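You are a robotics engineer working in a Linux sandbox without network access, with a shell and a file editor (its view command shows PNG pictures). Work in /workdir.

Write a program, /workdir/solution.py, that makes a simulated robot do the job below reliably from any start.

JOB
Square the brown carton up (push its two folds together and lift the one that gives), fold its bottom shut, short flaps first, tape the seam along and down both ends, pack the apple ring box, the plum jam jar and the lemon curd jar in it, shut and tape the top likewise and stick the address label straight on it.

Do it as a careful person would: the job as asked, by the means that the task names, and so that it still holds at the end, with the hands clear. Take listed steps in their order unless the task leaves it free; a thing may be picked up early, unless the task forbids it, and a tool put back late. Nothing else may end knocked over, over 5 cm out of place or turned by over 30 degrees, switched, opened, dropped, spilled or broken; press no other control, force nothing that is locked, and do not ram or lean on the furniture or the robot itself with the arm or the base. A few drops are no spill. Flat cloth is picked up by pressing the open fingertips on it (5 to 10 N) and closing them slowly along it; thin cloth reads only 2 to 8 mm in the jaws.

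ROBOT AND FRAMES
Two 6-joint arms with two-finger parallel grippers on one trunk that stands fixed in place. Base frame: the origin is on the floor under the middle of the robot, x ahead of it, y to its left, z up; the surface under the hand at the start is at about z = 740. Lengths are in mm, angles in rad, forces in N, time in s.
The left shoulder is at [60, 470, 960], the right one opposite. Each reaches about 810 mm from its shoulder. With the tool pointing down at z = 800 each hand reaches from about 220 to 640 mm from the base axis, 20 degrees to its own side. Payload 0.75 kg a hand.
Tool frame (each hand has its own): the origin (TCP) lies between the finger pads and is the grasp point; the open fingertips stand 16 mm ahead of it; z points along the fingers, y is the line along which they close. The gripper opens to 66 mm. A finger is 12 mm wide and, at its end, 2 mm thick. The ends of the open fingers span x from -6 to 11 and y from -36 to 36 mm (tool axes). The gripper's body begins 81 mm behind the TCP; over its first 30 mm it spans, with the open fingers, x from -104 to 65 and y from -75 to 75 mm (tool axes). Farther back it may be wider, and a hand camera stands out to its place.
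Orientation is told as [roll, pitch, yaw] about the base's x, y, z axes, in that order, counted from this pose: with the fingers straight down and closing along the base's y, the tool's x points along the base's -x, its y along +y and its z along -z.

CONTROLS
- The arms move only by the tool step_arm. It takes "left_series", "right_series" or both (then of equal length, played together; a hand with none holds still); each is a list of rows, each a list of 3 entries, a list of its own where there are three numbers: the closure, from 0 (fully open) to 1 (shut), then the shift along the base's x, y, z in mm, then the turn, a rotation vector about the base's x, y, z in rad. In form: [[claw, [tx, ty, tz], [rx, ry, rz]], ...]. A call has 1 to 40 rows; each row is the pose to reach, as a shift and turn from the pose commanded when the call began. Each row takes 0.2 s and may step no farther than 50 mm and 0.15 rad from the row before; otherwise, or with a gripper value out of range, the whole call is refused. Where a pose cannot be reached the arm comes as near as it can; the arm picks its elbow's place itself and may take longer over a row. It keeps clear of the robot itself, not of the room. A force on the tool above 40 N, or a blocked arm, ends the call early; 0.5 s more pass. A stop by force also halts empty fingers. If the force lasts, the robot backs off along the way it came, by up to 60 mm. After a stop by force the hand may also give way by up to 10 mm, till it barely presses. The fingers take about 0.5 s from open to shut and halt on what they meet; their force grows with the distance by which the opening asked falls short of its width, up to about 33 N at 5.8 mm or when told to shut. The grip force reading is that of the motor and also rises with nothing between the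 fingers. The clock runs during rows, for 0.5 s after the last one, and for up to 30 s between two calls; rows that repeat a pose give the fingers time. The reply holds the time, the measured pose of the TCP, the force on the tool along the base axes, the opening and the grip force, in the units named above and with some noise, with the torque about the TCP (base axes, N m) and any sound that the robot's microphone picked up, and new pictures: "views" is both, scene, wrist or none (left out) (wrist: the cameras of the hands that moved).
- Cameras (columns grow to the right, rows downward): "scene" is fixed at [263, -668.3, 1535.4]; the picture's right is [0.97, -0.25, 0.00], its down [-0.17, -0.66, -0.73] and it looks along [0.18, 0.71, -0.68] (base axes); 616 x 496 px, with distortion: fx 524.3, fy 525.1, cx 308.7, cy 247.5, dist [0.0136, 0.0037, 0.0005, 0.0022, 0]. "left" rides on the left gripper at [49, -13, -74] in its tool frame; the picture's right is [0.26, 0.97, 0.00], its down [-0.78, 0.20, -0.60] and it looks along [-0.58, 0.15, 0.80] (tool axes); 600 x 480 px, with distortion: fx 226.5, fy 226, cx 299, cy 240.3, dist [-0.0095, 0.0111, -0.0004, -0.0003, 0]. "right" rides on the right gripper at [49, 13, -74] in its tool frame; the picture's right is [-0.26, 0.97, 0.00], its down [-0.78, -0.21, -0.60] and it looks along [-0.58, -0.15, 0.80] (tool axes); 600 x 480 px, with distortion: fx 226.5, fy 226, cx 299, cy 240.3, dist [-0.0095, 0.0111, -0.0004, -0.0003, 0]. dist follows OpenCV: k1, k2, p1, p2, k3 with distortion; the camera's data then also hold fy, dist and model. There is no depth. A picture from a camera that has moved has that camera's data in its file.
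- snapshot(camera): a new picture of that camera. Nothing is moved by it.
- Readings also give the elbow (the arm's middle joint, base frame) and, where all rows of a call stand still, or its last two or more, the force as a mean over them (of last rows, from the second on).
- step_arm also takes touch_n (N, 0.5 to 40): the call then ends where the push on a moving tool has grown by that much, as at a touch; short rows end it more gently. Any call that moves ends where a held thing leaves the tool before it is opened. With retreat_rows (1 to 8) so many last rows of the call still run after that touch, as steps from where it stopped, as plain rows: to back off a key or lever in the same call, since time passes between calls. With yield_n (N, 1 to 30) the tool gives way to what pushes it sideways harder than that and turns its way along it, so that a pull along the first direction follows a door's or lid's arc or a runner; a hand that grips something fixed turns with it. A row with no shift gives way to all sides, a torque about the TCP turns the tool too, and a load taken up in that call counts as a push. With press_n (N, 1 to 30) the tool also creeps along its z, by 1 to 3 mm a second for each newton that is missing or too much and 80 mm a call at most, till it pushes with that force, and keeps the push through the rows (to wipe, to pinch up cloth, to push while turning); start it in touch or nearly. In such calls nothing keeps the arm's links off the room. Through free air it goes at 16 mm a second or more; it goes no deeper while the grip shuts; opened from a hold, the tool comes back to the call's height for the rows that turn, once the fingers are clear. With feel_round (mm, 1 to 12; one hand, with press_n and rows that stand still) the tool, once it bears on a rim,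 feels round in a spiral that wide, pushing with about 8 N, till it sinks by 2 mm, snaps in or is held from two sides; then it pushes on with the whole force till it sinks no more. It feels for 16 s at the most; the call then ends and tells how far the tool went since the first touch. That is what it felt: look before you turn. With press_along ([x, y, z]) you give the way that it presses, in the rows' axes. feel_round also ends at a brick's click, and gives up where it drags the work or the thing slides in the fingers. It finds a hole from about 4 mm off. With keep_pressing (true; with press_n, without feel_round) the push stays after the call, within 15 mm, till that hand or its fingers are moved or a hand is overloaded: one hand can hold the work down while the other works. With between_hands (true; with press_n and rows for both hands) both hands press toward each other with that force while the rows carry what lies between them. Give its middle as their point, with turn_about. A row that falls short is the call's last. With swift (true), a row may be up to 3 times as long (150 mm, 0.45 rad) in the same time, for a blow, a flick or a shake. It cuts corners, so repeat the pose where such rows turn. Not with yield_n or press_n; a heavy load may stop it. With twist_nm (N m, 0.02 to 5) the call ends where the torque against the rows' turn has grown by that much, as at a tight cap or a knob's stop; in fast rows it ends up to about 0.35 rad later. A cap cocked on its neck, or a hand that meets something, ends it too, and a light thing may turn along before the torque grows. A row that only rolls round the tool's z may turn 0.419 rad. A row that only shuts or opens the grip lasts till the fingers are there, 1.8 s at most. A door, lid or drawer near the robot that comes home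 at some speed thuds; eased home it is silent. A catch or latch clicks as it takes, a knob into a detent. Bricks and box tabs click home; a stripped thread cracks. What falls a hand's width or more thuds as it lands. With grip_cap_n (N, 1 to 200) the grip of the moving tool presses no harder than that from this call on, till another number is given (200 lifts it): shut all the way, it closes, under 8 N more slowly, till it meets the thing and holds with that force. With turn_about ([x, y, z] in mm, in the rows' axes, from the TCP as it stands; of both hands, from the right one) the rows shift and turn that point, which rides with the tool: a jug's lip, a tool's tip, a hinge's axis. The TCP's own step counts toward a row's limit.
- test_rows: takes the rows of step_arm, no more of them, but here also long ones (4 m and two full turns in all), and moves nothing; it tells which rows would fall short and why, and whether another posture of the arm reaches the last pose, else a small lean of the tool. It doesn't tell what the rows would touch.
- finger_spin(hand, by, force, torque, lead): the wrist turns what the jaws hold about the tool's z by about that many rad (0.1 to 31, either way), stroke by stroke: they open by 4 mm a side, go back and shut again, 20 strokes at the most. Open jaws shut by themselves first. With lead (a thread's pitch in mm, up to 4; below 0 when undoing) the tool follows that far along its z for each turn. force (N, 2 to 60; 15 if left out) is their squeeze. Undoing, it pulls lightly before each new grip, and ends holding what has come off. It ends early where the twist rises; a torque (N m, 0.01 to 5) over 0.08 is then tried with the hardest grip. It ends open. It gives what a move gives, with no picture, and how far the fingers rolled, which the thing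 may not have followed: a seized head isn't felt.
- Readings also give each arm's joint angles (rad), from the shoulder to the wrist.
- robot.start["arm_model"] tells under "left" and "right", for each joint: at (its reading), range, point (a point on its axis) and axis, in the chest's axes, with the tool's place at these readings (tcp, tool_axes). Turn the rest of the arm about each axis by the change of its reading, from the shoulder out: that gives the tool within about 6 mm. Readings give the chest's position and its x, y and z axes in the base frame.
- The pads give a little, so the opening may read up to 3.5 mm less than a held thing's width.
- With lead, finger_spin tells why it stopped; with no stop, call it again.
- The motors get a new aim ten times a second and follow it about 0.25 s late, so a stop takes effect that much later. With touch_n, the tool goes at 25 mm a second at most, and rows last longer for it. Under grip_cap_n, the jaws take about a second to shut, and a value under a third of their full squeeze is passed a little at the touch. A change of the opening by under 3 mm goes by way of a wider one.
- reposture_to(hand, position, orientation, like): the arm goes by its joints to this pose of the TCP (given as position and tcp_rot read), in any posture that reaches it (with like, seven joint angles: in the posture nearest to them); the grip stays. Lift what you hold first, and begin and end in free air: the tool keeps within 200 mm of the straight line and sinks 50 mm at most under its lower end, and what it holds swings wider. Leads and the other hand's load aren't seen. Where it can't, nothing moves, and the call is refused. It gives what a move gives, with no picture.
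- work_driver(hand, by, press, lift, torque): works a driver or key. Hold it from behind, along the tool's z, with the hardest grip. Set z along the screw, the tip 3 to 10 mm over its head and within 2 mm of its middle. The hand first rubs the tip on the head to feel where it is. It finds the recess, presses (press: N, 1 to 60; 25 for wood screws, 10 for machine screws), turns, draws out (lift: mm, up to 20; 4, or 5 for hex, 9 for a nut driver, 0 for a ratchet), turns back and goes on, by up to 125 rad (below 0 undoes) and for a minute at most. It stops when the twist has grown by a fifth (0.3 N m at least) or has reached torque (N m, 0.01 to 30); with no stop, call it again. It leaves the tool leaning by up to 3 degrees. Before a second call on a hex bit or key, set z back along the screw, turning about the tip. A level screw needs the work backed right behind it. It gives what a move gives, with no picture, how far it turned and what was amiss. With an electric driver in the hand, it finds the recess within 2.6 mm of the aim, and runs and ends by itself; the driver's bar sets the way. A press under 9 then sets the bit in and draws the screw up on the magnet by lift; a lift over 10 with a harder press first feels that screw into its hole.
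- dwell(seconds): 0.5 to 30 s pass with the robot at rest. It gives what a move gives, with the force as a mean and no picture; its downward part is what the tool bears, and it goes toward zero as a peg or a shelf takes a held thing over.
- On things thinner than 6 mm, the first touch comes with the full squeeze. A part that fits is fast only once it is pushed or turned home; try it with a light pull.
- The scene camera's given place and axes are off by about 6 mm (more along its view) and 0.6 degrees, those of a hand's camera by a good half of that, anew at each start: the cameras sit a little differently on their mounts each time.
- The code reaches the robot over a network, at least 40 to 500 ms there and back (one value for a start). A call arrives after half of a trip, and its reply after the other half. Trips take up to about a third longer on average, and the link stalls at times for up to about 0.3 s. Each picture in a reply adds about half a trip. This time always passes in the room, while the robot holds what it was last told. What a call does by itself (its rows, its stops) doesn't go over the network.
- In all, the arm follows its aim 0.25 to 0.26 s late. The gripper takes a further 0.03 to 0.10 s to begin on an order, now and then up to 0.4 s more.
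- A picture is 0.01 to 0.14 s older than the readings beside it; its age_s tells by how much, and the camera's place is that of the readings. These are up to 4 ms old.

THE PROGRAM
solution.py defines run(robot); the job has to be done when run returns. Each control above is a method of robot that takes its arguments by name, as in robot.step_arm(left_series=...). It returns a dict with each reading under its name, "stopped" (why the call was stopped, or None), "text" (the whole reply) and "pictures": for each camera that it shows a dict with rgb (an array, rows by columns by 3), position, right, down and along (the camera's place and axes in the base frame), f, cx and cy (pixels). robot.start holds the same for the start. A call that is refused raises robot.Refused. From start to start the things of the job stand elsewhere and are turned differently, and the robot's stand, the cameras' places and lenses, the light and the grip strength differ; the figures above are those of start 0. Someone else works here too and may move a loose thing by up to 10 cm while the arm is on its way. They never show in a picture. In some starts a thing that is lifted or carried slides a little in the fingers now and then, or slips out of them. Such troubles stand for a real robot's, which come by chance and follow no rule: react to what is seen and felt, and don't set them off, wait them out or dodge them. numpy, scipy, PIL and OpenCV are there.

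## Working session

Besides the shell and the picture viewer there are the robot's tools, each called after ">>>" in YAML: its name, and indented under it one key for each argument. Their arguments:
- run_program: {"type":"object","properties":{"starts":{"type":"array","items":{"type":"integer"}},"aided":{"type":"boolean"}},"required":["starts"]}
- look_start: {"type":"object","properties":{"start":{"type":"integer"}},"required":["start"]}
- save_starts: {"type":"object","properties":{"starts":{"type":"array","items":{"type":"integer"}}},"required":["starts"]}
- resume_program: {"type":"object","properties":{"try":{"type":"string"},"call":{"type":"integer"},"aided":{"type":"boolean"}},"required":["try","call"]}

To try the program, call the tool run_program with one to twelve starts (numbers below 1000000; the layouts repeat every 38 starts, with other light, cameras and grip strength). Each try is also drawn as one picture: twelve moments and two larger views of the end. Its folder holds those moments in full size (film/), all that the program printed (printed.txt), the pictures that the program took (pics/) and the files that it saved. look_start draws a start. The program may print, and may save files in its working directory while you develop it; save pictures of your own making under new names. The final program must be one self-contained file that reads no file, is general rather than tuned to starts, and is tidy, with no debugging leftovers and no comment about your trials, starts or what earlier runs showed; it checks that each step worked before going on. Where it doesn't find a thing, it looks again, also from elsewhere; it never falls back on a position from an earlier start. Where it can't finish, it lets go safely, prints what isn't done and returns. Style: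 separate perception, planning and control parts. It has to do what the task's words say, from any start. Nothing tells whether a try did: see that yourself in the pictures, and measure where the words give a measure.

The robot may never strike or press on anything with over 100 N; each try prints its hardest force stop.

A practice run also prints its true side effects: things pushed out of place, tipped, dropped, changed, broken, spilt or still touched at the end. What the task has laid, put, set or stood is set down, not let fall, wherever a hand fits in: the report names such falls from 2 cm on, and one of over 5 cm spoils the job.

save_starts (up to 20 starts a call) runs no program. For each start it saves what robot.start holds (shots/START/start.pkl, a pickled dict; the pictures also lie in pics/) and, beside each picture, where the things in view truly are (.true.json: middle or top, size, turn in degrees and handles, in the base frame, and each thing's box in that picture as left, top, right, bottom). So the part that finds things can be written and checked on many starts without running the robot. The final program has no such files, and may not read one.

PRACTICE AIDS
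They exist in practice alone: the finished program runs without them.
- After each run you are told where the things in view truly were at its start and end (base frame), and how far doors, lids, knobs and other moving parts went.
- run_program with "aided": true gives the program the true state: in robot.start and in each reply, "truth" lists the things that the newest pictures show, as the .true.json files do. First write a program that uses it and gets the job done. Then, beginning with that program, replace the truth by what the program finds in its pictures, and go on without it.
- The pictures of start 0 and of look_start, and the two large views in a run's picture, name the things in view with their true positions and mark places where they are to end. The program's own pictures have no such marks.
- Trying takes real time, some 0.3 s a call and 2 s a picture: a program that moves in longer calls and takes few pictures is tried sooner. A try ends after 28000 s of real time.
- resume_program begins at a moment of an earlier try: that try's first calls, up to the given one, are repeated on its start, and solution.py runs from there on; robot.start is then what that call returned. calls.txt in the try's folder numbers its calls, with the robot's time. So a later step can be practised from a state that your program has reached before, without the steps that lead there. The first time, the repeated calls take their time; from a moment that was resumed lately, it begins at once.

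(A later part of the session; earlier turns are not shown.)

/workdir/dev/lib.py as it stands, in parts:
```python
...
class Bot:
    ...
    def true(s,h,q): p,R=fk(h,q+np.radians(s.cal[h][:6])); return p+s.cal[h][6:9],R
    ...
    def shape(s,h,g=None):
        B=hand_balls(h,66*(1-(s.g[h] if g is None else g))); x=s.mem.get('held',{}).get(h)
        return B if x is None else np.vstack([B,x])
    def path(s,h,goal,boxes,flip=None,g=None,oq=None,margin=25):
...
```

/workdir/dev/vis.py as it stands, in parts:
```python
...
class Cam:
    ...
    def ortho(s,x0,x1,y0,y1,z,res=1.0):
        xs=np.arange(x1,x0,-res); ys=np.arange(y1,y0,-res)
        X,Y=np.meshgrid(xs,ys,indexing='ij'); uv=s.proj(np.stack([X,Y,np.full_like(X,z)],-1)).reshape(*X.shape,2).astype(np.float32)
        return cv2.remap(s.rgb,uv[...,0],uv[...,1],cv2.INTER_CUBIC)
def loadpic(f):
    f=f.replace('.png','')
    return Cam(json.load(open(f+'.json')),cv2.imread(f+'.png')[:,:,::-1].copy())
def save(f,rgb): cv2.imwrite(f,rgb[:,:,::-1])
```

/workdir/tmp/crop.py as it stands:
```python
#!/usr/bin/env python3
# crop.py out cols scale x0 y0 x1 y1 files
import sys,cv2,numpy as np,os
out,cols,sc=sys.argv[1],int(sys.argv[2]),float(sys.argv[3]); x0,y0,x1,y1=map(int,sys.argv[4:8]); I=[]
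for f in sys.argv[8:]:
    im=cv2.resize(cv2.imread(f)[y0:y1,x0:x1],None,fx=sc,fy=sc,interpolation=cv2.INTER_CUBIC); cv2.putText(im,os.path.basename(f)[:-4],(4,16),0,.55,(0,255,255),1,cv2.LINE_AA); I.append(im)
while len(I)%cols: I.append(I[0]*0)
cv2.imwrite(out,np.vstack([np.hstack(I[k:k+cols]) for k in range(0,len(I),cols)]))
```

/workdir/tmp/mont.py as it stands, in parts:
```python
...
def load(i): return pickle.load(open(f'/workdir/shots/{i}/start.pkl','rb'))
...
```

View /workdir/tmp/a.png

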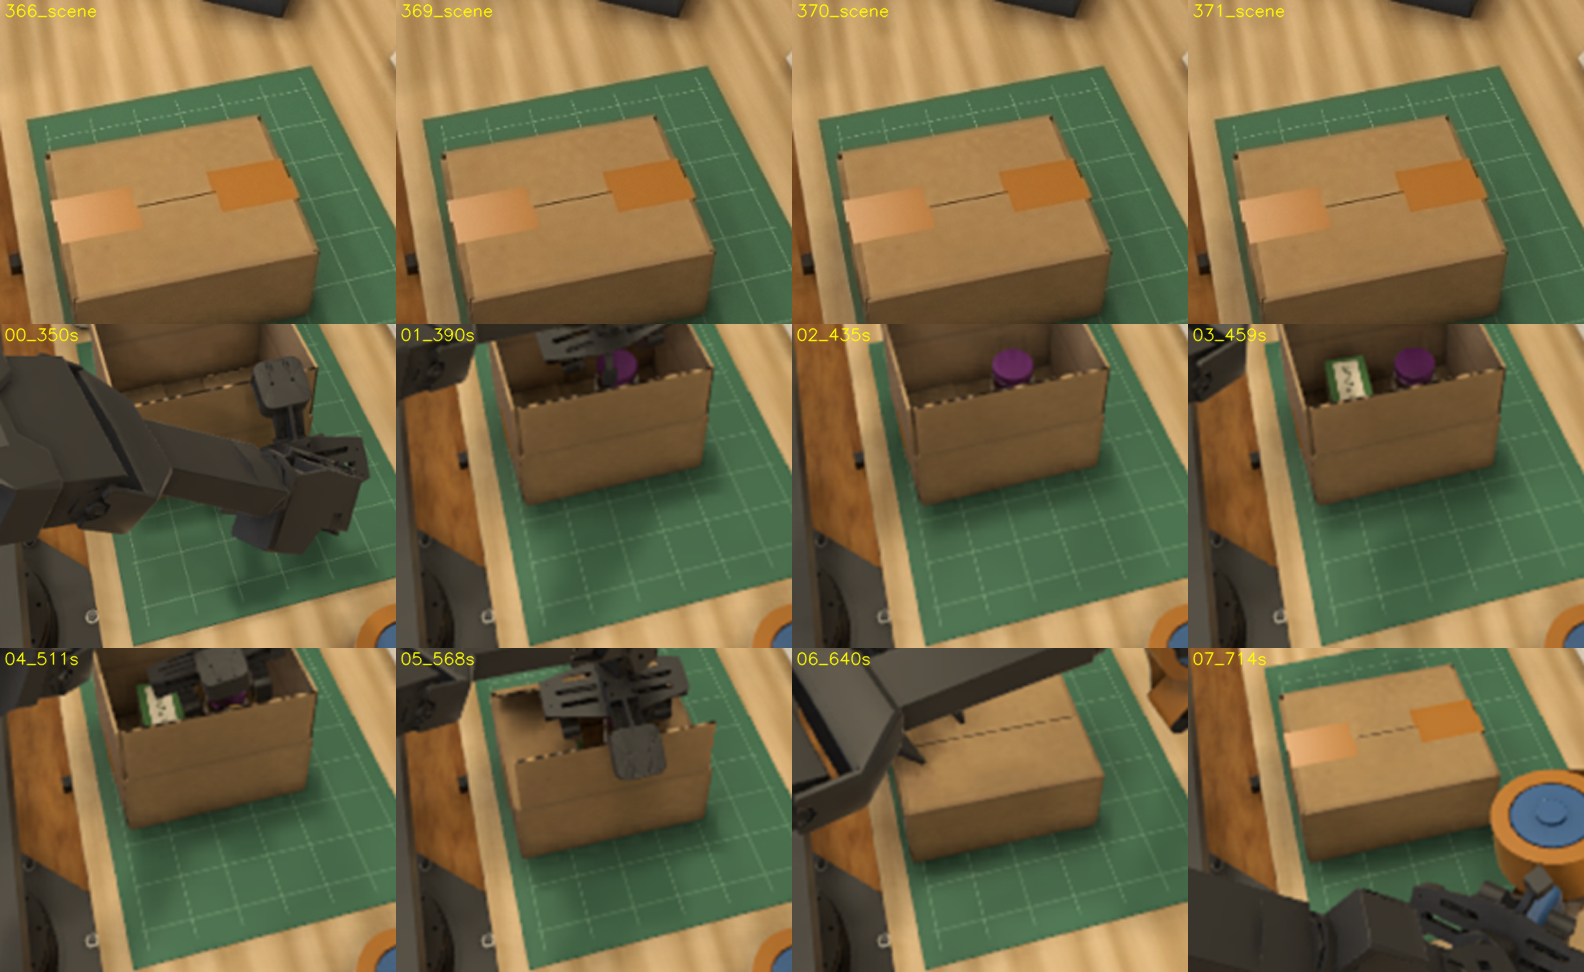

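```bash
cd /workdir; grep -A34 "== stage 20" runs/050_start0/log.txt | cut -c1-175; grep -A30 "== stage 7" runs/046_start0/log.txt | cut -c1-175 | head -0; sed -n 270,296p runs/051_start0/calls.txt | cut -c1-140; ls runs/051_start0 runs/046_start0/pics | tr '\n' ' '
```

```text
== stage 20 after call 265
   route right 3 [ 20.  20.  76.  43.  61. -89.] clr [12.]
#268 135,-45 rol [133.   0. -45.] true [130. -11. -47.] t [ 2. -0.  0.] F [ 1. -0. -2.] M 0.21 [389.0, -244.0, 792.0] 21.5
#269 126,-45 rol [123.  -2. -51.] true [121. -12. -53.] t [4. 1. 5.] F [ 8.  3. -5.] M 0.19 [389.0, -244.0, 792.0] 21.5
#270 120,-45 rol [129.  -4. -46.] true [116. -13. -48.] t [4. 4. 5.] F [14.  2. -5.] M -0.85 [389.0, -244.0, 792.0] 22.1
   txt #271 heard: rip
#271 120,-25 rol [126.   4. -23.] true [116.  -1. -24.] t [4. 1. 4.] F [ 6. -0. -8.] M -0.93 [389.0, -244.0, 792.0] 22.5
   txt #272 heard: rip
#272 120,-2 rol [125.   3.  -1.] true [117.   1.  -2.] t [ 4. -1.  3.] F [ 6.  1. -6.] M -0.93 [389.0, -244.0, 792.0] 22.4
   txt #273 heard: rip
#273 119,9 rol [119.   5.  11.] true [110.   1.   8.] t [ 4. -4.  3.] F [11.  2. -1.] M -0.62 [389.0, -244.0, 792.0] 22.4
#274 112,13 rol [113.   0.  13.] true [111.  -3.   8.] t [ 4. -4.  3.] F [ 9.  3. -0.] M -0.58 [389.0, -244.0, 792.0] 22.4
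#275 100,12 rol [107.  -5.  14.] true [111. -10.   7.] t [-2. -1.  3.] F [7. 2. 1.] M -0.54 [389.0, -244.0, 792.0] 22.4
   txt #276 heard: rip
#276 65,12 rol [64.  1. 19.] true [70. -9. 12.] t [-1. -1.  3.] F [4. 1. 7.] M -0.45 [389.0, -244.0, 792.0] 23.2
   txt #277 heard: rip
#277 25,12 rol [25.  1. 18.] true [31. -9. 12.] t [-1. -2.  3.] F [3. 1. 7.] M -0.56 [389.0, -244.0, 792.0] 23.2
#280 moved L [ 381. -100.  848.] [-2.  3. 21.] R [ 360. -157. 1016.] [3. 0. 6.] th 88.8 [387.0, -81.0, 792.0] -1.0 90
   txt #281 heard: rip, rip, rip
#281 -25,12 rol [-24.  -1.  18.] true [-22.  -8.  11.] t [-2. -1.  3.] F [3. 1. 4.] M -0.64 [389.0, -244.0, 792.0] 23.2
   txt #282 heard: rip, rip, rip
#282 -70,12 rol [-71.   2.  18.] true [-72.  -8.  11.] t [-1. -2.  3.] F [2. 2. 3.] M -0.53 [389.0, -244.0, 792.0] 23.2
   txt #283 heard: rip, rip
#283 -104,12 rol [-103.   -2.   17.] true [-103.   -9.   10.] t [-1. -1.  3.] F [ 0. -0.  7.] M -0.94 [389.0, -244.0, 792.0] 23.3
#284 -116,11 rol [-126.   -3.    3.] true [-135.  -16.  -13.] t [6. 1. 3.] F [ 1. -2. -3.] M 0.30 [389.0, -244.0, 792.0] 21.7
#285 -128,4 rol [-125.   -1.    1.] true [-123.  -12.   -4.] t [4. 1. 5.] F [-2. -3. -3.] M 0.46 [389.0, -244.0, 792.0] 21.7
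#286 -130,-14 rol [-126.    1.  -12.] true [-125.  -13.  -17.] t [2. 1. 4.] F [ 1. -1. -2.] M 0.33 [389.0, -244.0, 792.0] 21.7
   txt #287 heard: rip
#287 -120,-16 rol [-123.    2.  -17.] true [-124.  -12.  -27.] t [ 2. -0.  5.] F [-9.  4. -5.] M 1.06 [389.0, -244.0, 792.0] 22.9
   txt #288 heard: rip
#288 -120,-32 rol [-122.   -2.  -35.] true [-124.  -16.  -47.] t [2. 1. 7.] F [-6. -1.  0.] M 1.27 [389.0, -244.0, 792.0] 22.9
   txt #289 heard: snap, rip
#289 -120,-50 rol [-122.   -1.  -50.] true [-125.  -14.  -63.] t [2. 2. 6.] F [-7.  1. -1.] M 1.13 [389.0, -244.0, 792.0] 22.9
   txt #290 heard: rip, snap
#290 -120,-50 rol [-126.    0.  -52.] true [-125.  -15.  -58.] t [2. 2. 8.] F [-6. -0. -8.] M 1.30 [389.0, -244.0, 792.0] 23.2
270 647.7 s step_arm
271 649.7 s step_arm
272 651.7 s step_arm
273 653.5 s step_arm
274 655.1 s step_arm
275 656.7 s step_arm
276 660.1 s step_arm
277 663.4 s step_arm
278 665.2 s step_arm
279 667.9 s step_arm
280 669.9 s step_arm
281 674.2 s step_arm
282 678.5 s step_arm
283 682.4 s step_arm
284 684.2 s step_arm
285 685.8 s step_arm
286 687.6 s step_arm
287 689.4 s step_arm
288 691.3 s step_arm
289 693.0 s step_arm
290 695.9 s step_arm
291 698.1 s step_arm
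292 702.4 s step_arm
293 704.2 s step_arm
294 713.6 s step_arm
295 715.5 s step_arm
296 717.7 s step_arm
runs/046_start0/pics: 126_right.json 126_right.png 126_scene.json 126_scene.png 132_right.json 132_right.png 132_scene.json 132_scene.png 137_scene.json 137_scene.png 139_right.json 139_right.png 139_scene.json 139_scene.png  runs/051_start0: calls.txt film film.png hist.pkl log.txt pics printed.txt solution.py state.pkl 
```

```bash
cd /workdir; ls runs/047_start0/pics runs/048_start0/pics runs/050_start0/film| tr '\n' ' '; python3 tmp/crop.py tmp/a.png 3 2.2 200 170 440 390 $(ls runs/047_start0/film/*.png | sed -n '6p;9p;12p') $(ls runs/048_start0/film/*.png | sed -n '1p;3p') $(ls runs/050_start0/film/*.png | tail -1)
```

```text
runs/047_start0/pics: 143_right.json 143_right.png 143_scene.json 143_scene.png 149_right.json 149_right.png 150_right.json 150_right.png 152_right.json 152_right.png 159_scene.json 159_scene.png 160_scene.json 160_scene.png 163_scene.json 163_scene.png 168_scene.json 168_scene.png 169_scene.json 169_scene.png 172_scene.json 172_scene.png  runs/048_start0/pics: 154_right.json 154_right.png 165_scene.json 165_scene.png 166_scene.json 166_scene.png 169_scene.json 169_scene.png 174_scene.json 174_scene.png 175_scene.json 175_scene.png 178_scene.json 178_scene.png  runs/050_start0/film: 00_287s.png 01_344s.png 02_384s.png 03_438s.png 04_451s.png 05_506s.png 06_518s.png 07_569s.png 08_645s.png 09_671s.png 10_694s.png 11_715s.png 
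```

View /workdir/tmp/a.png

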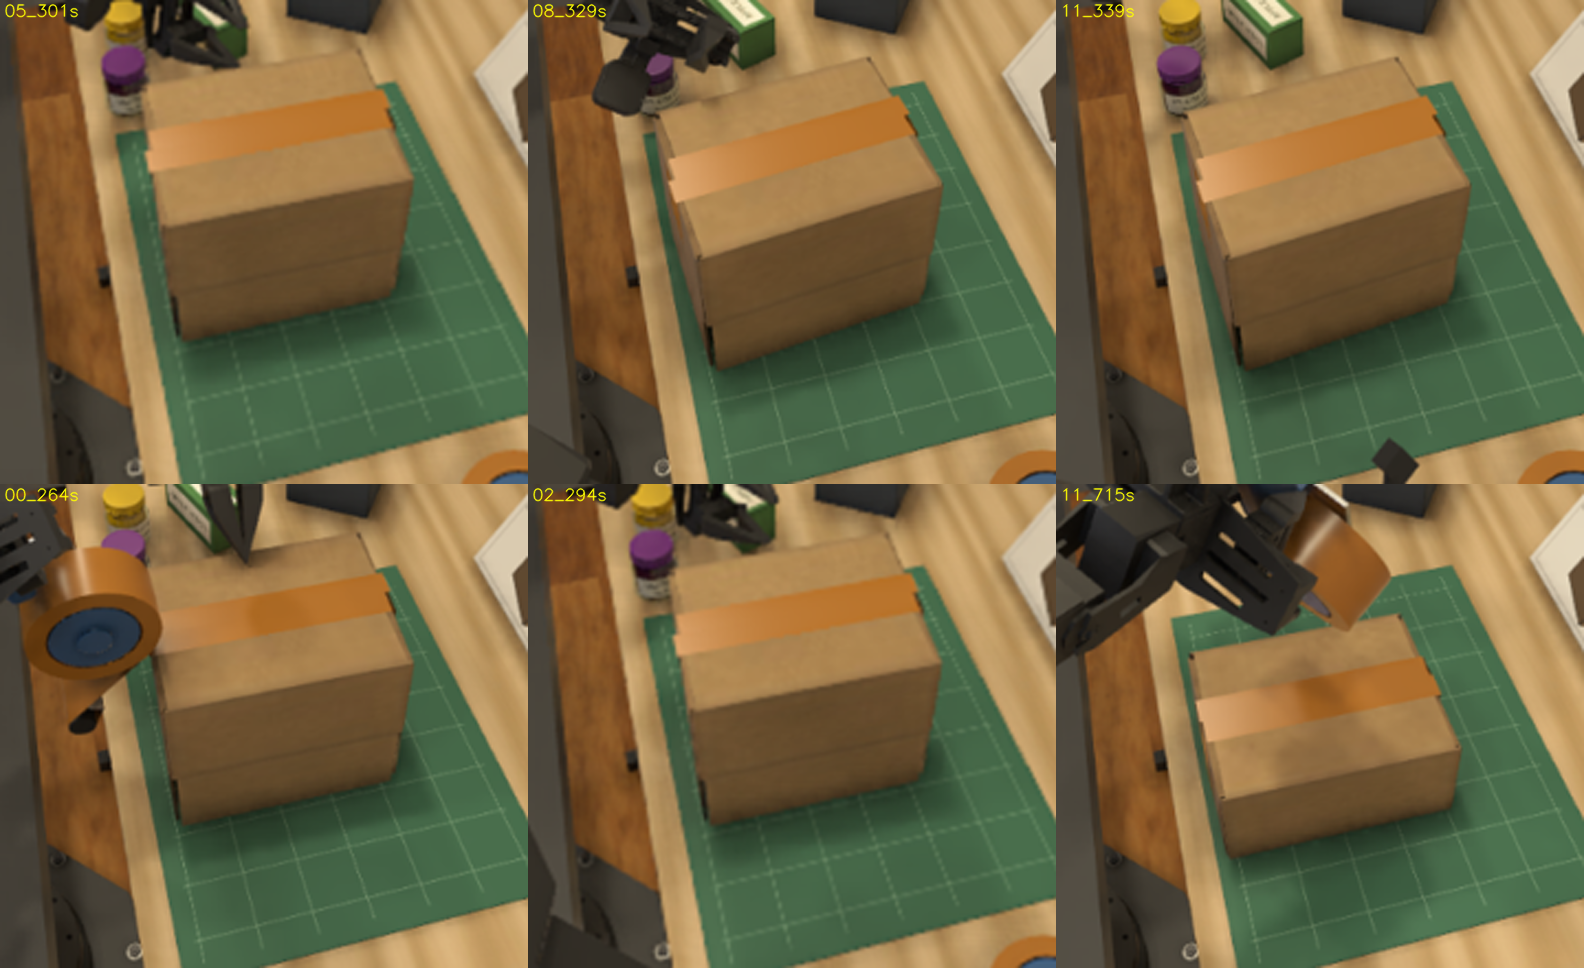

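```bash
cd /workdir
grep -A52 "== stage 16" runs/050_start0/log.txt | cut -c1-150; cat tmp/lay2.py | head -40
```

```text
== stage 16 after call 218
   route left 3 [ 85.  41.  75. -66.  52.  98.] clr [31.]
   route right 3 [ 35.  37.  52.   8.  85. 124.] clr [31.]
    0 l e[ 1  1 -4] t[ 1  1 -3] r e[1 0 1] t[1 0 1] C [397, -39, 792] 0 90 bb=90 fb=90 lb=90 lW=88 rb=90 rW=88
    s l e[ 1  1 -3] t[ 1  2 -6] r e[1 0 1] t[1 0 2] C [397, -39, 792] 0 90 bb=90 fb=90 lb=90 lt=11 lW=88 rb=90 rt=8 rW=88
    s l e[ 2  1 -3] t[ 3  3 -8] r e[-2  1  0] t[0 0 2] C [397, -40, 792] 0 90 bb=90 fb=90 lb=90 lt=25 lW=88 rb=90 rt=18 rW=88
    s l e[-1  0 -1] t[ 2  3 -9] r e[-2  1 -1] t[-2  1  1] C [397, -40, 792] 0 90 bb=90 fb=90 lb=90 lt=45 lW=88 rb=90 rt=30 rW=88
    s l e[0 0 0] t[ 2  3 -9] r e[ 2 -1 -4] t[-1  0 -2] C [397, -40, 792] 0 90 bb=90 fb=90 lb=90 lt=64 lW=88 rb=90 rt=43 rW=88
    s l e[  3   4 -10] t[  5   6 -17] r e[-1  0 -3] t[-1  0 -4] C [398, -41, 792] 1 90 bb=90 fb=90 lb=90 lt=66 lW=88 rb=90 rt=51 rW=88
    s l e[  6   8 -20] t[  9  13 -25] r e[0 1 0] t[-1  1 -4] C [399, -42, 792] 1 90 bb=90 fb=90 lb=90 lt=66 lW=88 rb=90 rt=59 rW=88
    s r e[-3  0 -1] t[-4  1 -5] C [399, -42, 792] 1 90 bb=90 fb=90 lb=90 lt=66 lW=88 rb=90 rt=73 rW=88
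    s r e[-10  -1 -11] t[-11   0 -14] C [399, -42, 792] 1 90 bb=90 fb=90 lb=90 lt=66 lW=88 rb=90 rt=76 rW=88
    s r e[-11   4   1] t[-20   3 -13] C [399, -48, 792] -2 90 bb=90 fb=90 ft=3 lb~90 lt=82 lW=88 rb=90 rt=96 rW=88
#231  L [ 341. -123.  866.] [-6.  2. 25.] R [ 414. -134.  832.] [11.  4.  8.] th 88.0 [399.0, -48.0, 792.0] -2.0 90
    held C [395, -51, 792] -3 90 bb=90 fb=90 lb~90 lt=86 lW=88 rb=90 rt=101 rW=88
#232  L [ 322. -105.  861.] [ 2. -7. -2.] R [ 409. -136.  827.] [ 7.  0. 14.] th 88.0 [395.0, -51.0, 792.0] -3.0 90
== stage 17 after call 232
   route left 3 [43. 28. 92. 59. 40.  2.] clr [31.]
    l l e[6 2 3] t[5 2 2] C [381, -57, 792] -1 90 bb=90 fb=90 lb=90 lt=85 lW~88 rb=90 rt=101 rW=88
    l l e[ 2 -1  1] t[6 1 3] C [381, -57, 792] -1 90 bb=90 fb=90 ft=11 lb=90 lt=86 lW~88 rb=90 rt=101 rW=88
    l l e[ 0 -1 -1] t[6 0 2] C [384, -60, 792] -1 90 bb=90 fb=90 ft=30 lb=90 lt=86 lW~88 rb=90 rt=101 rW=89
    l l e[-3 -1 -4] t[ 4 -1 -1] C [387, -66, 792] -1 90 bb=90 fb=90 ft=44 lb=90 lt=88 lW~88 rb=90 rt=101 rW=89
    l l e[ -9  -2 -15] t[ -4  -2 -13] C [391, -76, 792] 0 90 bb=90 fb=90 ft=44 lb=90 lt=88 lW~88 rb=90 rt=101 rW=89
#240  L [398. -95. 860.] [-10.  21.  18.] R [ 408. -158.  826.] [ 5. -4.  9.] th 88.0 [391.0, -76.0, 792.0] 0.0 90
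    right off C [388, -82, 792] -1 90 bb=90 fb=90 ft=90 lb=90 lt=90 lW=89 rb=90 rt=90 rW=89
#242 press L [389. -95. 817.] [ 4. -4.  5.] R [ 392. -169.  919.] [ 0.  1. -2.] th 88.9 [388.0, -82.0, 792.0] -1.0 90
   route right 3 [  12.    7.  117.   42.   57. -102.] clr [55.]
    r r e[2 0 2] t[1 0 2] C [388, -82, 792] -1 90 bb~90 bt=6 fb=90 ft=90 lb=90 lt=90 lW=89 rb=90 rt=90 rW=89
    r r e[-1  5  2] t[0 4 3] C [388, -82, 792] -1 90 bb~90 bt=19 fb=90 ft=90 lb=90 lt=90 lW=89 rb=90 rt=90 rW=89
    r r e[-3  2  0] t[-2  6  3] C [388, -81, 792] -1 90 bb~90 bt=35 fb=90 ft=90 lb=90 lt=90 lW=89 rb=90 rt=90 rW=89
    r r e[-2 -1 -2] t[-4  5  2] C [388, -81, 792] -1 90 bb~90 bt=49 fb=90 ft=90 lb=90 lt=90 lW=89 rb=90 rt=90 rW=89
    r r e[-2 -2 -3] t[-5  4 -1] C [388, -81, 792] -1 90 bb~90 bt=63 fb=90 ft=90 lb=90 lt=90 lW=89 rb=90 rt=90 rW=89
    b r e[-1  0  0] t[-5  4 -1] C [388, -81, 792] -1 90 bb=90 bt=79 fb=90 ft=90 lb=90 lt=90 lW~89 rb=90 rt=90 rW=89
    b r e[ 0  1 -1] t[-5  5 -1] C [388, -81, 792] -1 90 bb=90 bt=90 fb=90 ft=90 lb=90 lt=90 lW=89 rb=90 rt=90 rW=89
#250  L [389. -93. 817.] [ 2. -2.  5.] R [ 394. -169.  847.] [ 2. -3. 10.] th 88.8 [388.0, -81.0, 792.0] -1.0 90
== stage 18 after call 250
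    left off C [388, -81, 792] -1 90 bb=90 bt=90 fb=90 ft=53 lb=90 lt=90 lW=89 rb=90 rt=90 rW=89
    turned C [388, -81, 792] -1 90 bb=90 bt=90 fb=90 ft=53 lb=90 lt=90 lW=89 rb=90 rt=90 rW=89
    h l e[-1 -2  2] t[-1 -1  1] C [388, -81, 792] -1 90 bb=90 bt=90 fb=90 ft=53 lb=90 lt=90 lW=89 rb=90 rt=90 rW=89
    h l e[ 0  0 -1] t[-1 -2  1] C [388, -81, 792] -1 90 bb=90 bt=90 fb=90 ft=60 lb=90 lt=90 lW=89 rb=90 rt=90 rW=89
    h l e[-1  2 -5] t[-2  0 -3] C [388, -81, 792] -1 90 bb=90 bt=90 fb=90 ft=81 lb=90 lt=90 lW=89 rb=90 rt=90 rW=89
#256 press L [ 337. -166.  848.] [ 0. -1. 21.] R [ 394. -169.  847.] [ 2. -2.  9.] th 88.8 [388.0, -81.0, 792.0] -1.0 90
    right off C [388, -81, 792] -1 90 bb=90 bt=90 fb=90 ft=90 lb=90 lt=90 lW=89 rb=90 rt=90 rW=89
== stage 19 after call 257
   route right 1 [-17.  14. 137. 111.  27.  39.] clr [21.]
#263 grip L [ 336. -166.  848.] [ 1. -1. 20.] R [ 464. -502.  752.] [-3. -0.  2.] th 88.8 [388.0, -81.0, 792.0] -1.0 90
== stage 20 after call 265
   route right 3 [ 20.  20.  76.  43.  61. -89.] clr [12.]
#268 135,-45 rol [133.   0. -45.] true [130. -11. -47.] t [ 2. -0.  0.] F [ 1. -0. -2.] M 0.21 [389.0, -244.0, 792.0] 21.5
#269 126,-45 rol [123.  -2. -51.] true [121. -12. -53.] t [4. 1. 5.] F [ 8.  3. -5.] M 0.19 [389.0, -244.0, 792.0] 21.5
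#270 120,-45 rol [129.  -4. -46.] true [116. -13. -48.] t [4. 4. 5.] F [14.  2. -5.] M -0.85 [389.0, -244.0, 792.0] 22.1
   txt #271 heard: rip
#271 120,-25 rol [126.   4. -23.] true [116.  -1. -24.] t [4. 1. 4.] F [ 6. -0. -8.] M -0.93 [389.0, -244.0, 792.0] 22.5
import json,cv2,numpy as np,glob
ims=[]
for s in range(38):
    T={t['name']:t for f in glob.glob(f'/workdir/shots/{s}/pics/*.true.json') for t in json.load(open(f))['things']}
    im=np.full((330,200,3),255,np.uint8)
    def P(x,y): return (int((x-150)/3.33),int((480-y)/3.33))
    def rect(c,size,yaw,col):
        a=np.radians(yaw); R=np.array([[np.cos(a),-np.sin(a)],[np.sin(a),np.cos(a)]])
        cv2.polylines(im,[np.array([P(*(np.array(c[:2])+R@(np.array(k)*size[:2]/2))) for k in((1,1),(1,-1),(-1,-1),(-1,1))])],True,col,1)
    for n,col in(('apple ring box',(0,160,0)),('plum jam jar',(160,0,160)),('lemon curd jar',(0,190,220)),('address label',(0,0,0)),('blue tape gun',(255,0,0))):
        if n in T: rect(T[n]['centre'],np.array(T[n]['size']),T[n]['yaw'],col)
    t=T.get('brown carton')
    if t:
        a=np.radians(t['yaw']); u=np.array([np.cos(a),np.sin(a)])
        rect(np.array(t['centre'][:2])+u*80,np.array([370,256]),t['yaw'],(0,90,160))
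    rect((380,-20),np.array([217,166]),0,(0,0,255)); cv2.putText(im,str(s),(2,14),0,.5,(0,0,0)); cv2.rectangle(im,(0,0),(199,329),(128,128,128)); ims.append(im)
ims+=[ims[0]*0]*2
cv2.imwrite('tmp/a.png',np.vstack([np.hstack(ims[k:k+10]) for k in range(0,40,10)]))
print(T['apple ring box'],T['plum jam jar'],T['address label'],sep='\n')
```

```bash
cd /workdir; cat > tmp/tab.py <<'E'
import sys; sys.path.insert(0,'dev')
from vis import *
ims=[]
for s in range(38):
    T={t['name']:t for f in glob.glob(f'shots/{s}/pics/*.true.json') for t in json.load(open(f))['things']}
    c=loadpic(f'shots/{s}/pics/000_scene'); im=c.ortho(180,820,-680,460,742,4)
    im=np.ascontiguousarray(np.rot90(im,-1)); cv2.putText(im,str(s),(2,14),0,.5,(255,255,0)); ims.append(im)
    def f(n):
        t=T.get(n); return '%4d %4d %4d'%(*t['centre'][:2],t['yaw']) if t else ' '*14
    print('%2d'%s,' |'.join(f(n) for n in('brown carton','apple ring box','plum jam jar','lemon curd jar','address label','blue tape gun')),{T[n]['centre'][2] for n in T if n in('address label','plum jam jar')}-{815,775} or '')
ims+=[ims[0]*0]*2
save('tmp/a.png',np.vstack([np.hstack(ims[k:k+10]) for k in range(0,40,10)]))
E
python3 tmp/tab.py; cat dev/cal2.py dev/cal3.py
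```

```text
 0  465  -14  -89 | 408  199  111 | 296  109   28 | 309  197   20 | 569  248 -124 |               
 1  386  -99  -94 | 561  125   14 | 293  258  118 | 355  160  -49 | 497  257  -89 |               
 2  467 -153 -106 | 487   88   -7 | 327  144   47 | 599   82 -172 | 511  201  -94 |               
 3  410 -145  -77 | 453   57    2 | 325  125   28 | 421  177 -145 | 546  197  -96 |               
 4  372 -158  -92 | 427   75  -90 | 311   55   74 | 345  197  156 | 587  181 -113 |               
 5                | 516  167  -13 | 309  331   65 | 416  266  127 | 591  298  -96 |               
 6                | 543   11  -41 | 342   42  159 | 334  175  177 | 472  146  -92 |               
 7  403 -236  -76 | 372  -45 -176 | 436  156 -167 | 328   61  164 | 554  100  -87 |               
 8  507 -126 -107 | 399   90   47 | 368  217 -157 | 288   28  -69 | 559  118  -82 | 453 -519   17 
 9  418  -84 -101 | 557   87  116 | 413  193 -169 | 307  194   69 | 536  234  -96 |               
10  379  -35 -100 | 358  375  -63 | 333  234   -9 | 422  258  123 | 595  229 -103 |               
11  404 -132  -78 | 394  123   89 | 486  209  -48 | 324  212    2 | 632  125  -57 |               
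12  404 -164  -90 | 468   92  -93 | 384   46  112 | 364  158   61 | 615  121  -88 |               
13  463 -142 -119 | 409   88 -177 | 569   77   99 | 375  177  158 | 523  194  -92 |               
14  310  -99  -86 | 557  119   -4 | 385  110 -140 | 293  236  171 | 431  233  -74 |               
15                | 410  172  173 | 418   60 -163 | 329   23  147 | 556   98  -96 |               
16  467 -172  -85 | 552   19    3 | 407   46   97 | 384  128   80 | 603  137 -100 |               
17  483 -169  -79 | 443   53    8 | 303  -45   -4 | 423  138 -163 | 603  173  -63 |               {777.0}
18  449 -143  -84 | 597   48  -21 | 439   55  -76 | 442  186 -115 | 567  184  -84 |               
19  428 -159  -95 | 353   61    5 | 307  254   14 | 432  147  -69 | 583  158  -53 |               
20  453 -125 -107 | 419   73   -3 | 427  154   -1 | 329  145  -91 | 556  169  -83 |               
21  417  -70  -91 | 512  133  178 | 339  157  158 | 360  254   26 | 473  246  -83 |               
22  455  -49  -80 | 452  211    8 | 360  126  -72 | 303  273 -140 | 618  238  -98 |               
23                | 599  -63  172 | 540  155  -87 | 399  158  -88 | 632   88  -90 |               
24  364  -50  -89 | 395  256  -85 | 504  176  -47 | 286  241 -112 | 513  293  -83 |               
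25  463 -105  -76 | 615  114    1 | 410  206 -168 | 447  130  -93 | 567  232  -86 |               
26  354 -156 -102 | 374  108   80 | 338  232  150 | 284   69   68 | 536  131 -120 |               
27  379  -32  -92 | 394  198  144 | 451  325  122 | 309  315   37 | 604  286  -86 |               
28  453 -186  -66 | 318   18  104 | 543   17 -117 | 352  218  -58 | 481  143  -65 |               {777.0}
29  422 -117  -90 | 322  160  161 | 492   54  152 | 596   71  121 | 532  188  -90 |               
30                | 494   55   11 | 311   75  139 | 418  152  107 | 607   61 -104 |               
31  455 -149  -83 | 627   71 -180 | 300   65   47 | 358  167  134 | 577  180  -90 |               
32                | 581   86  175 | 444   78   -3 | 356  179 -140 | 524  207  -97 |               
33  422 -150  -76 | 453   34    0 | 327   36  -89 | 422  126  135 | 586  140  -78 |               
34  427  -73  -76 | 631  118   -1 | 429  223   39 | 324  212  -67 | 564  233  -94 |               
35  472  -98  -83 | 656  109  -88 | 412  213   96 | 453  112 -170 | 531  257  -92 |               
36  404  -86  -82 | 491  197  -78 | 371  259  -71 | 632  130 -108 | 625  253  -92 |               
37  398 -149  -84 | 385  250 -103 | 430  141  -93 | 616   58  141 | 564  189  -93 |               
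from cal import *
np.set_printoptions(precision=2,suppress=True,linewidth=200)
def jac(h,q):
    p,R=fk(h,q); J=[]
    for i in range(6):
        d=np.zeros(6); d[i]=1e-5; p1,R1=fk(h,q+d); J.append(np.r_[(p1-p),rv(R1@R.T)]/1e-5)
    return np.array(J).T
def grav(h,q):
    def U(q):
        p,R,e,w=fk(h,q,True); return 9.81e-3*(0.8*(SH[h]+.67*(e-SH[h]))[2]+0.32*(e+.35*(w-e))[2]+0.41*(e+.85*(w-e))[2]+0.115*(w+R[:,2]*45)[2]+0.6*(w+R@V(-12,0,105))[2])
    return -np.array([(U(q+d)-U(q-d))/2e-4 for d in np.eye(6)*1e-4])
def data(s,h):
    out,m,car=pickle.load(open(f'../data/cal{s}/fit.pkl','rb')); D=[]
    for r in out:
        if r['h']!=h or r['res']>.22 or len(r['obs'][0])<100 or np.abs(r['x'][:3]).max()>25: continue
        o=r['o']; q=np.delete(o[h+'_joint angles'],2); p=np.array(o[h+'_position']); R=rpy(o[h+'_tcp_rot']); J=jac(h,q)
        t=moved(r['cam'],r['x']); dR=t.R@r['cam'].R.T; e=np.r_[t.p+dR@(p-r['cam'].p)-p,rv(dR)]
        qc=ik(h,*o['cmd'][h]); tau=(J*V(1e-3,1e-3,1e-3,1,1,1)[:,None]).T@np.r_[o[h+'_wrist_force'],o[h+'_moment']]
        D.append(dict(q=q,R=R,p=p,J=J,e=e,dq=np.linalg.solve(J,e),g=grav(h,q),tau=tau,lag=q-qc,r=r))
    return D
if __name__=='__main__':
  for s in(0,1):
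    for h in('left','right'):
        D=data(s,h); dq=np.degrees([d['dq'] for d in D]); G=np.array([d['g'] for d in D]); Tq=np.array([d['tau'] for d in D]); L=np.array([d['lag'] for d in D])
        print(s,h,len(D),'mean',dq.mean(0),'sd',dq.std(0))
        print('   K',[round(np.polyfit(L[:,j],Tq[:,j],1)[0],1) for j in range(6)],'corr',V(*[np.corrcoef(L[:,j],Tq[:,j])[0,1] for j in range(6)]),'max tau',abs(Tq-np.median(Tq,0)).max(0),'lag deg mean',np.degrees(L.mean(0)),'sd',np.degrees(L.std(0)))
        if s==0 and h=='right':
            for d in sorted(D,key=lambda d:d['q'][4]): print(np.degrees(d['dq']),d['q'],d['g'],np.degrees(d['lag']))
from cal2 import *
def model(h,d,x,use):
    q=d['q']; dq=x[:6]*np.pi/180
    if 'g' in use: dq=dq+np.radians(x[6:12])*d['g']/V(1,3,3,.5,.5,.1)
    if 's' in use: dq=dq+np.radians(x[12:18])*np.tanh(d['g']/V(1,.3,.3,.05,.05,.02))
    if 'l' in use: dq=dq+np.radians(x[18:24])*d['tau']/V(1,1,1,.5,.5,.05)
    if 'k' in use: dq=dq+np.radians(x[18:24])*(q-V(.4,.3,1.6,0,1.3,0))
    p0,R0_=fk(h,q); p1,R1=fk(h,q+dq); dR=R1@R0_.T; p=d['p']+p1-p0; R=dR@d['R']
    if 'b' in use: p=p+x[30:33]
    c=d['r']['cam']; cp=(c.p-d['p'])@d['R']; cR=d['R'].T@c.R
    if 'm' in use: cp=cp+x[24:27]; cR=ex(np.radians(x[27:30]))@cR
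    return p+R@cp,R@cR,p
def fit(s,h,use):
    D=data(s,h)
    def res(x):
        o=[]
        for d in D:
            t=moved(d['r']['cam'],d['r']['x']); cp,cR,p=model(h,d,x,use); dR=t.R@cR.T
            o.append(np.r_[t.p+dR@(p-cp)-p,np.degrees(rv(dR))*4])
        return np.array(o)
    r=least_squares(lambda x:np.r_[res(x).ravel(),x*.1],np.zeros(33),loss='soft_l1'); E=res(r.x); x=r.x
    print(s,h,len(D),use,'med|e|',np.median(abs(E),0)/V(1,1,1,4,4,4),'off',x[:6],*[ (k,x[a:b]) for k,a,b in(('g',6,12),('s',12,18),('l',18,24),('k',18,24),('m',24,30),('b',30,33)) if k in use])
for s,h in((0,'right'),(0,'left'),(1,'right'),(1,'left')):
    for use in('m','mb','mbg','mbs','mbl','mbk') if s==0 else('m','mb'): fit(s,h,use)
```

View /workdir/tmp/a.png

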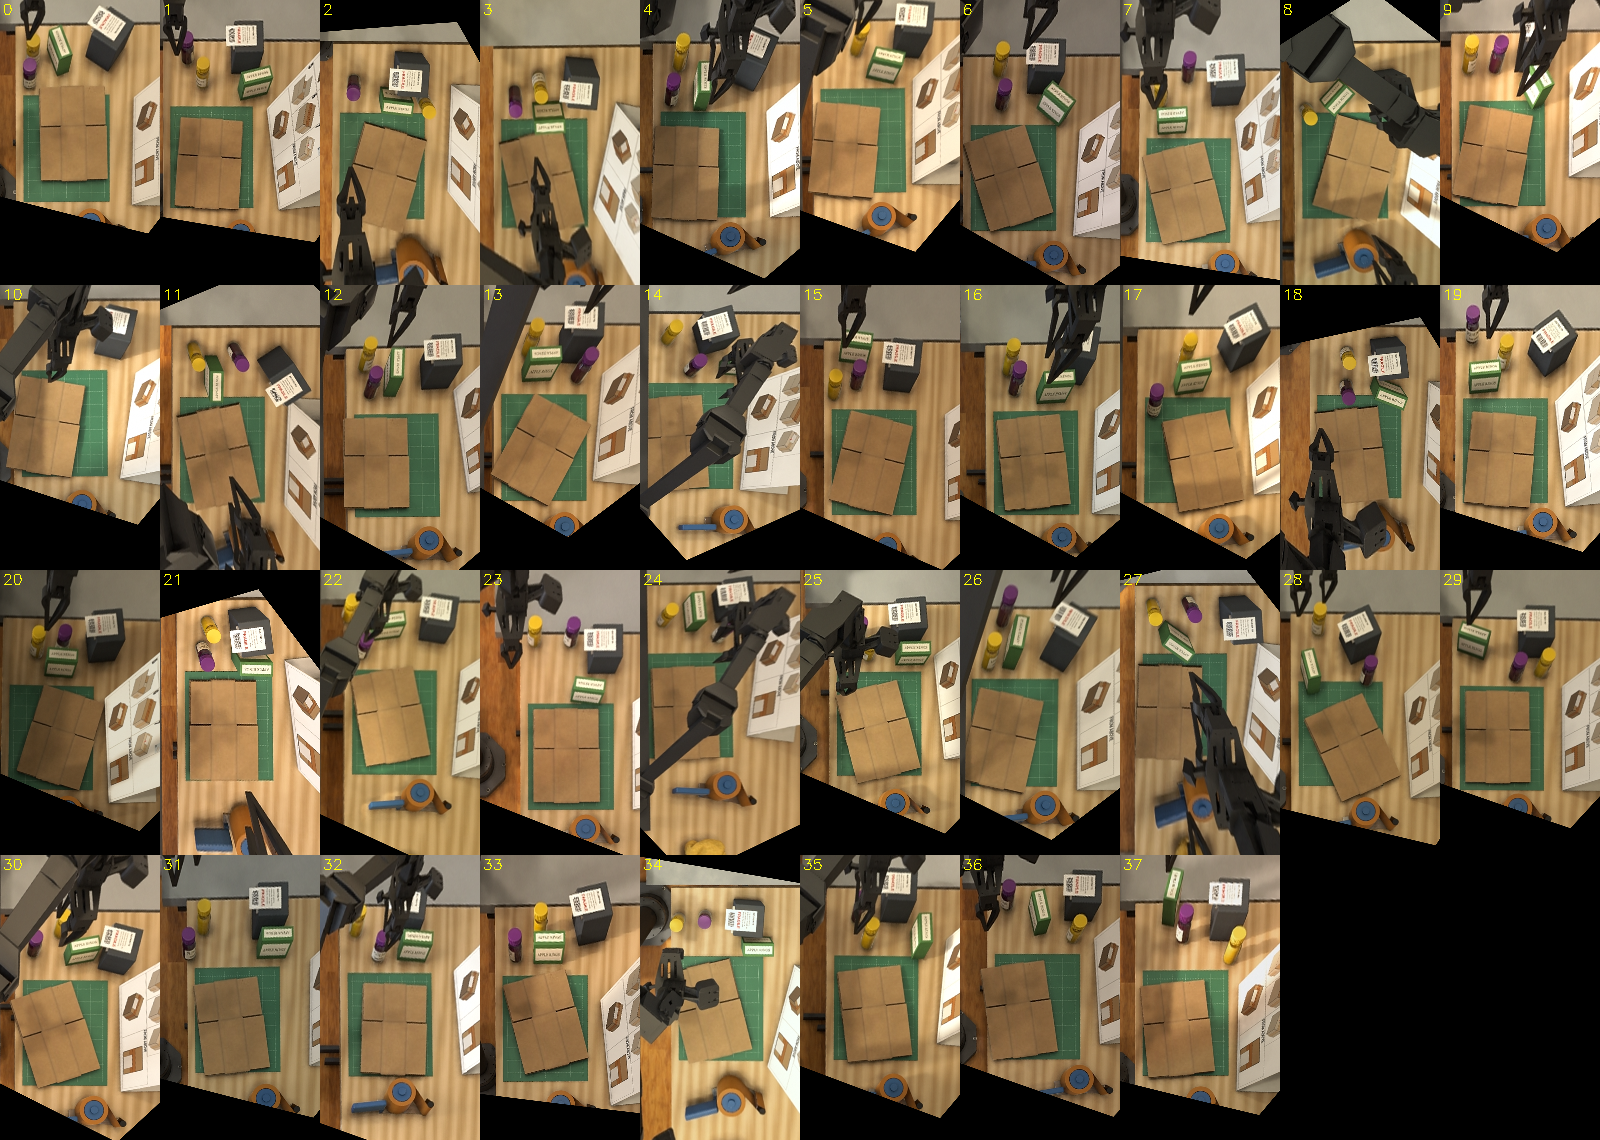

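```bash
cd /workdir; python3 - <<'E'
import sys; sys.path.insert(0,'dev')
from vis import *
np.set_printoptions(precision=2,suppress=True,linewidth=200)
print(pickle.load(open('dev/cal_start0.pkl','rb')))
for s in range(38):
    o=pickle.load(open(f'shots/{s}/start.pkl','rb')); c=o['pictures']['scene']
    print(s,np.round(c['position']).astype(int),np.round(c['along'],1),int(c['f']),c['rgb'].shape[:2],int(o['pictures']['left']['f']),np.round(o['left_position']).astype(int),np.round(o['right_position']).astype(int),int(c['rgb'].mean()))
print(o.keys()); print({k:v for k,v in c.items() if k!='rgb'}); print(o['arm_model']['left'] if 0 else '')
E
ls data/cal0 | head -8; cat dev/cal4.py
```

```text
{'left': array([ 0.45, -0.2 ,  0.13, -0.47, -2.35,  2.71, -5.72,  2.91, -0.85, -2.34, -0.67,  2.84, -0.15,  0.4 ,  0.01]), 'right': array([-0.92,  0.13, -0.21,  2.04,  0.23, -3.3 , -3.42,  0.16,  1.14, -1.68, -1.63, -1.64, -0.23,  0.07, -0.01])}
0 [ 263 -668 1535] [ 0.2  0.7 -0.7] 524 (496, 616) 226 [ 293  199 1104] [ 286  -37 1047] 119
1 [ 322 -695 1494] [ 0.1  0.7 -0.7] 489 (496, 616) 226 [ 308  174 1084] [ 281  -64 1049] 116
2 [ 327  629 1383] [ 0.1 -0.8 -0.6] 506 (496, 616) 226 [ 330  127 1036] [ 327 -131 1029] 111
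3 [ 256 1272 1776] [ 0.1 -0.8 -0.6] 662 (496, 616) 226 [ 374  184 1013] [ 331 -121 1035] 121
4 [ 170 -757 1449] [ 0.3  0.7 -0.6] 495 (496, 616) 226 [ 316  159 1028] [ 380 -171  974] 111
5 [  25 -916 1634] [ 0.3  0.7 -0.6] 662 (496, 616) 226 [ 427  387 1006] [ 282  -60 1062] 127
6 [ 158 -754 1479] [ 0.4  0.6 -0.7] 512 (496, 616) 226 [ 352  684 1039] [ 316 -158 1089] 99
7 [ 339 -757 1546] [ 0.1  0.6 -0.8] 460 (496, 616) 226 [ 348   51 1009] [ 318 -271 1099] 122
8 [  56  456 1551] [ 0.3 -0.5 -0.8] 538 (496, 616) 226 [ 396  212 1011] [ 403 -218 1012] 99
9 [ 141 -722 1383] [ 0.4  0.7 -0.6] 547 (496, 616) 226 [ 352  224 1048] [ 386 -157  975] 135
10 [ 230 -564 1567] [ 0.2  0.6 -0.8] 510 (496, 616) 226 [ 338  246 1047] [346 -63 973] 122
11 [  72  946 1530] [ 0.3 -0.8 -0.5] 662 (496, 616) 226 [ 329  128 1051] [ 393 -139  974] 114
12 [   13 -1011  1608] [ 0.4  0.7 -0.6] 662 (496, 616) 226 [ 267  110 1072] [ 307 -174 1066] 105
13 [  26 -718 1378] [ 0.4  0.7 -0.6] 591 (496, 616) 226 [ 369  194 1012] [ 332 -117 1048] 107
14 [-294 -549 1832] [ 0.5  0.4 -0.7] 662 (496, 616) 226 [ 307  176 1071] [344 -75 973] 117
15 [ 217 -768 1540] [ 0.3  0.7 -0.7] 517 (496, 616) 226 [337 102 974] [ 309 -171 1095] 103
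16 [ 172 -790 1396] [ 0.4  0.7 -0.6] 634 (496, 616) 226 [ 337  104 1036] [ 405 -222 1008] 103
17 [ 148 -814 1423] [ 0.4  0.7 -0.6] 571 (496, 616) 226 [334 110 975] [ 310 -170 1082] 118
18 [ 330  577 1435] [ 0.2 -0.7 -0.7] 621 (496, 616) 226 [ 334  114 1022] [ 318 -154 1067] 101
19 [ 262 -774 1454] [ 0.2  0.7 -0.7] 508 (496, 616) 226 [ 326  135 1021] [ 332 -118 1038] 137
20 [ 226 -725 1512] [ 0.3  0.7 -0.7] 553 (496, 616) 226 [388 151 974] [ 315 -159 1099] 91
21 [ 162  681 1333] [ 0.2 -0.8 -0.6] 656 (496, 616) 226 [ 315  162 1080] [ 286  -43 1059] 122
22 [  -77 -1053  2119] [ 0.3  0.6 -0.7] 662 (496, 616) 226 [ 356  219 1066] [ 283  -54 1045] 118
23 [ 356 -727 1621] [ 0.2  0.6 -0.8] 457 (496, 616) 226 [353 681 964] [ 319 -152 1024] 138
24 [-474 -695 2109] [ 0.5  0.5 -0.7] 662 (496, 616) 226 [ 374  255 1005] [ 283  -52 1049] 109
25 [ 262 -499 1603] [ 0.2  0.5 -0.8] 468 (496, 616) 226 [ 353  223 1058] [ 322 -141 1008] 108
26 [  38 -763 1386] [ 0.4  0.7 -0.6] 520 (496, 616) 226 [ 324  140 1014] [ 333 -115 1023] 101
27 [ 192  804 1354] [ 0.2 -0.8 -0.6] 554 (496, 616) 226 [ 356  329 1013] [ 352  -30 1004] 99
28 [  210 -1012  1762] [ 0.2  0.7 -0.7] 662 (496, 616) 226 [343  76 974] [ 264 -118 1087] 99
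29 [ 198 -698 1509] [ 0.2  0.7 -0.7] 515 (496, 616) 226 [ 321  147 1032] [ 258 -130 1099] 99
30 [ 135 -662 1614] [ 0.3  0.6 -0.8] 524 (496, 616) 226 [353 681 963] [ 314 -163 1094] 124
31 [ 306 -784 1478] [ 0.2  0.7 -0.7] 514 (496, 616) 226 [335 110 974] [ 271  -99 1068] 96
32 [   22 -1313  1916] [ 0.3  0.7 -0.6] 662 (496, 616) 226 [ 266  113 1068] [ 395 -131  974] 133
33 [ 370 -873 1500] [ 0.1  0.8 -0.7] 550 (496, 616) 226 [ 326  137 1040] [ 262 -121 1081] 108
34 [ 461  521 1641] [-0.1 -0.5 -0.8] 511 (496, 616) 226 [ 364  205 1040] [ 271  -99 1076] 122
35 [ 128 -914 1677] [ 0.3  0.7 -0.7] 662 (496, 616) 226 [ 314  161 1061] [ 325 -137 1041] 111
36 [ 278 -591 1565] [ 0.2  0.6 -0.8] 463 (496, 616) 226 [ 342  240 1084] [ 278  -75 1047] 88
37 [ 279 -812 1383] [ 0.2  0.8 -0.6] 506 (496, 616) 226 [ 266  112 1072] [ 336 -105 1044] 109
dict_keys(['stopped', 'text', 'time', 'left_position', 'left_tcp_rot', 'left_wrist_force', 'left_moment', 'left_finger_gap', 'left_grasp_force', 'left_joint angles', 'left_elbow', 'right_position', 'right_tcp_rot', 'right_wrist_force', 'right_moment', 'right_finger_gap', 'right_grasp_force', 'right_joint angles', 'right_elbow', 'chest position', 'chest axes', 'pictures', 'arm_model'])
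{'position': array([ 278.6, -811.8, 1383.3]), 'right': array([ 0.97, -0.24,  0.  ]), 'down': array([-0.14, -0.58, -0.8 ]), 'along': array([ 0.19,  0.78, -0.59]), 'f': 506.3, 'cx': 308.7, 'cy': 247.5, 'fy': 507.1, 'dist': array([0.01, 0.  , 0.  , 0.  , 0.  ]), 'model': 'radial', 'age_s': 0.094}

000_left.json
000_left.png
000_right.json
000_right.png
000_scene.json
000_scene.png
001_scene.json
001_scene.png
from cal2 import *
out,m,car=pickle.load(open('../data/cal0/fit.pkl','rb')); P=pts(fr(*m),car); CAL={}
for h in('left','right'):
    D=data(0,h); sg=np.r_[1,.6,.6,2.5,2.5,2.5,5,5,5,2.5,2.5,2.5,.35,.35,.35]
    def res(x):
        o=[]
        for d in D:
            p0,R0_=fk(h,d['q']); p1,R1=fk(h,d['q']+np.radians(x[:6])); p=d['p']+p1-p0+x[6:9]; R=R1@R0_.T@d['R']
            c=copy.copy(d['r']['cam']); cp=(c.p-d['p'])@d['R']+x[9:12]; c.R=R@ex(np.radians(x[12:]))@d['R'].T@c.R; c.p=p+R@cp
            i,uv,n=d['r']['obs']; o.append(((c.proj(P[i])-uv)*n).sum(1)*.5)
        return np.r_[np.concatenate(o),x/sg]
    r=least_squares(res,np.zeros(15),loss='soft_l1',f_scale=.3); print(h,r.x,np.median(abs(r.fun))*2); CAL[h]=r.x
    print(np.mean([fk(h,d['q'])[0]-d['p'] for d in D],0),np.std([fk(h,d['q'])[0]-d['p'] for d in D],0))
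pickle.dump(CAL,open('cal_start0.pkl','wb'))
```

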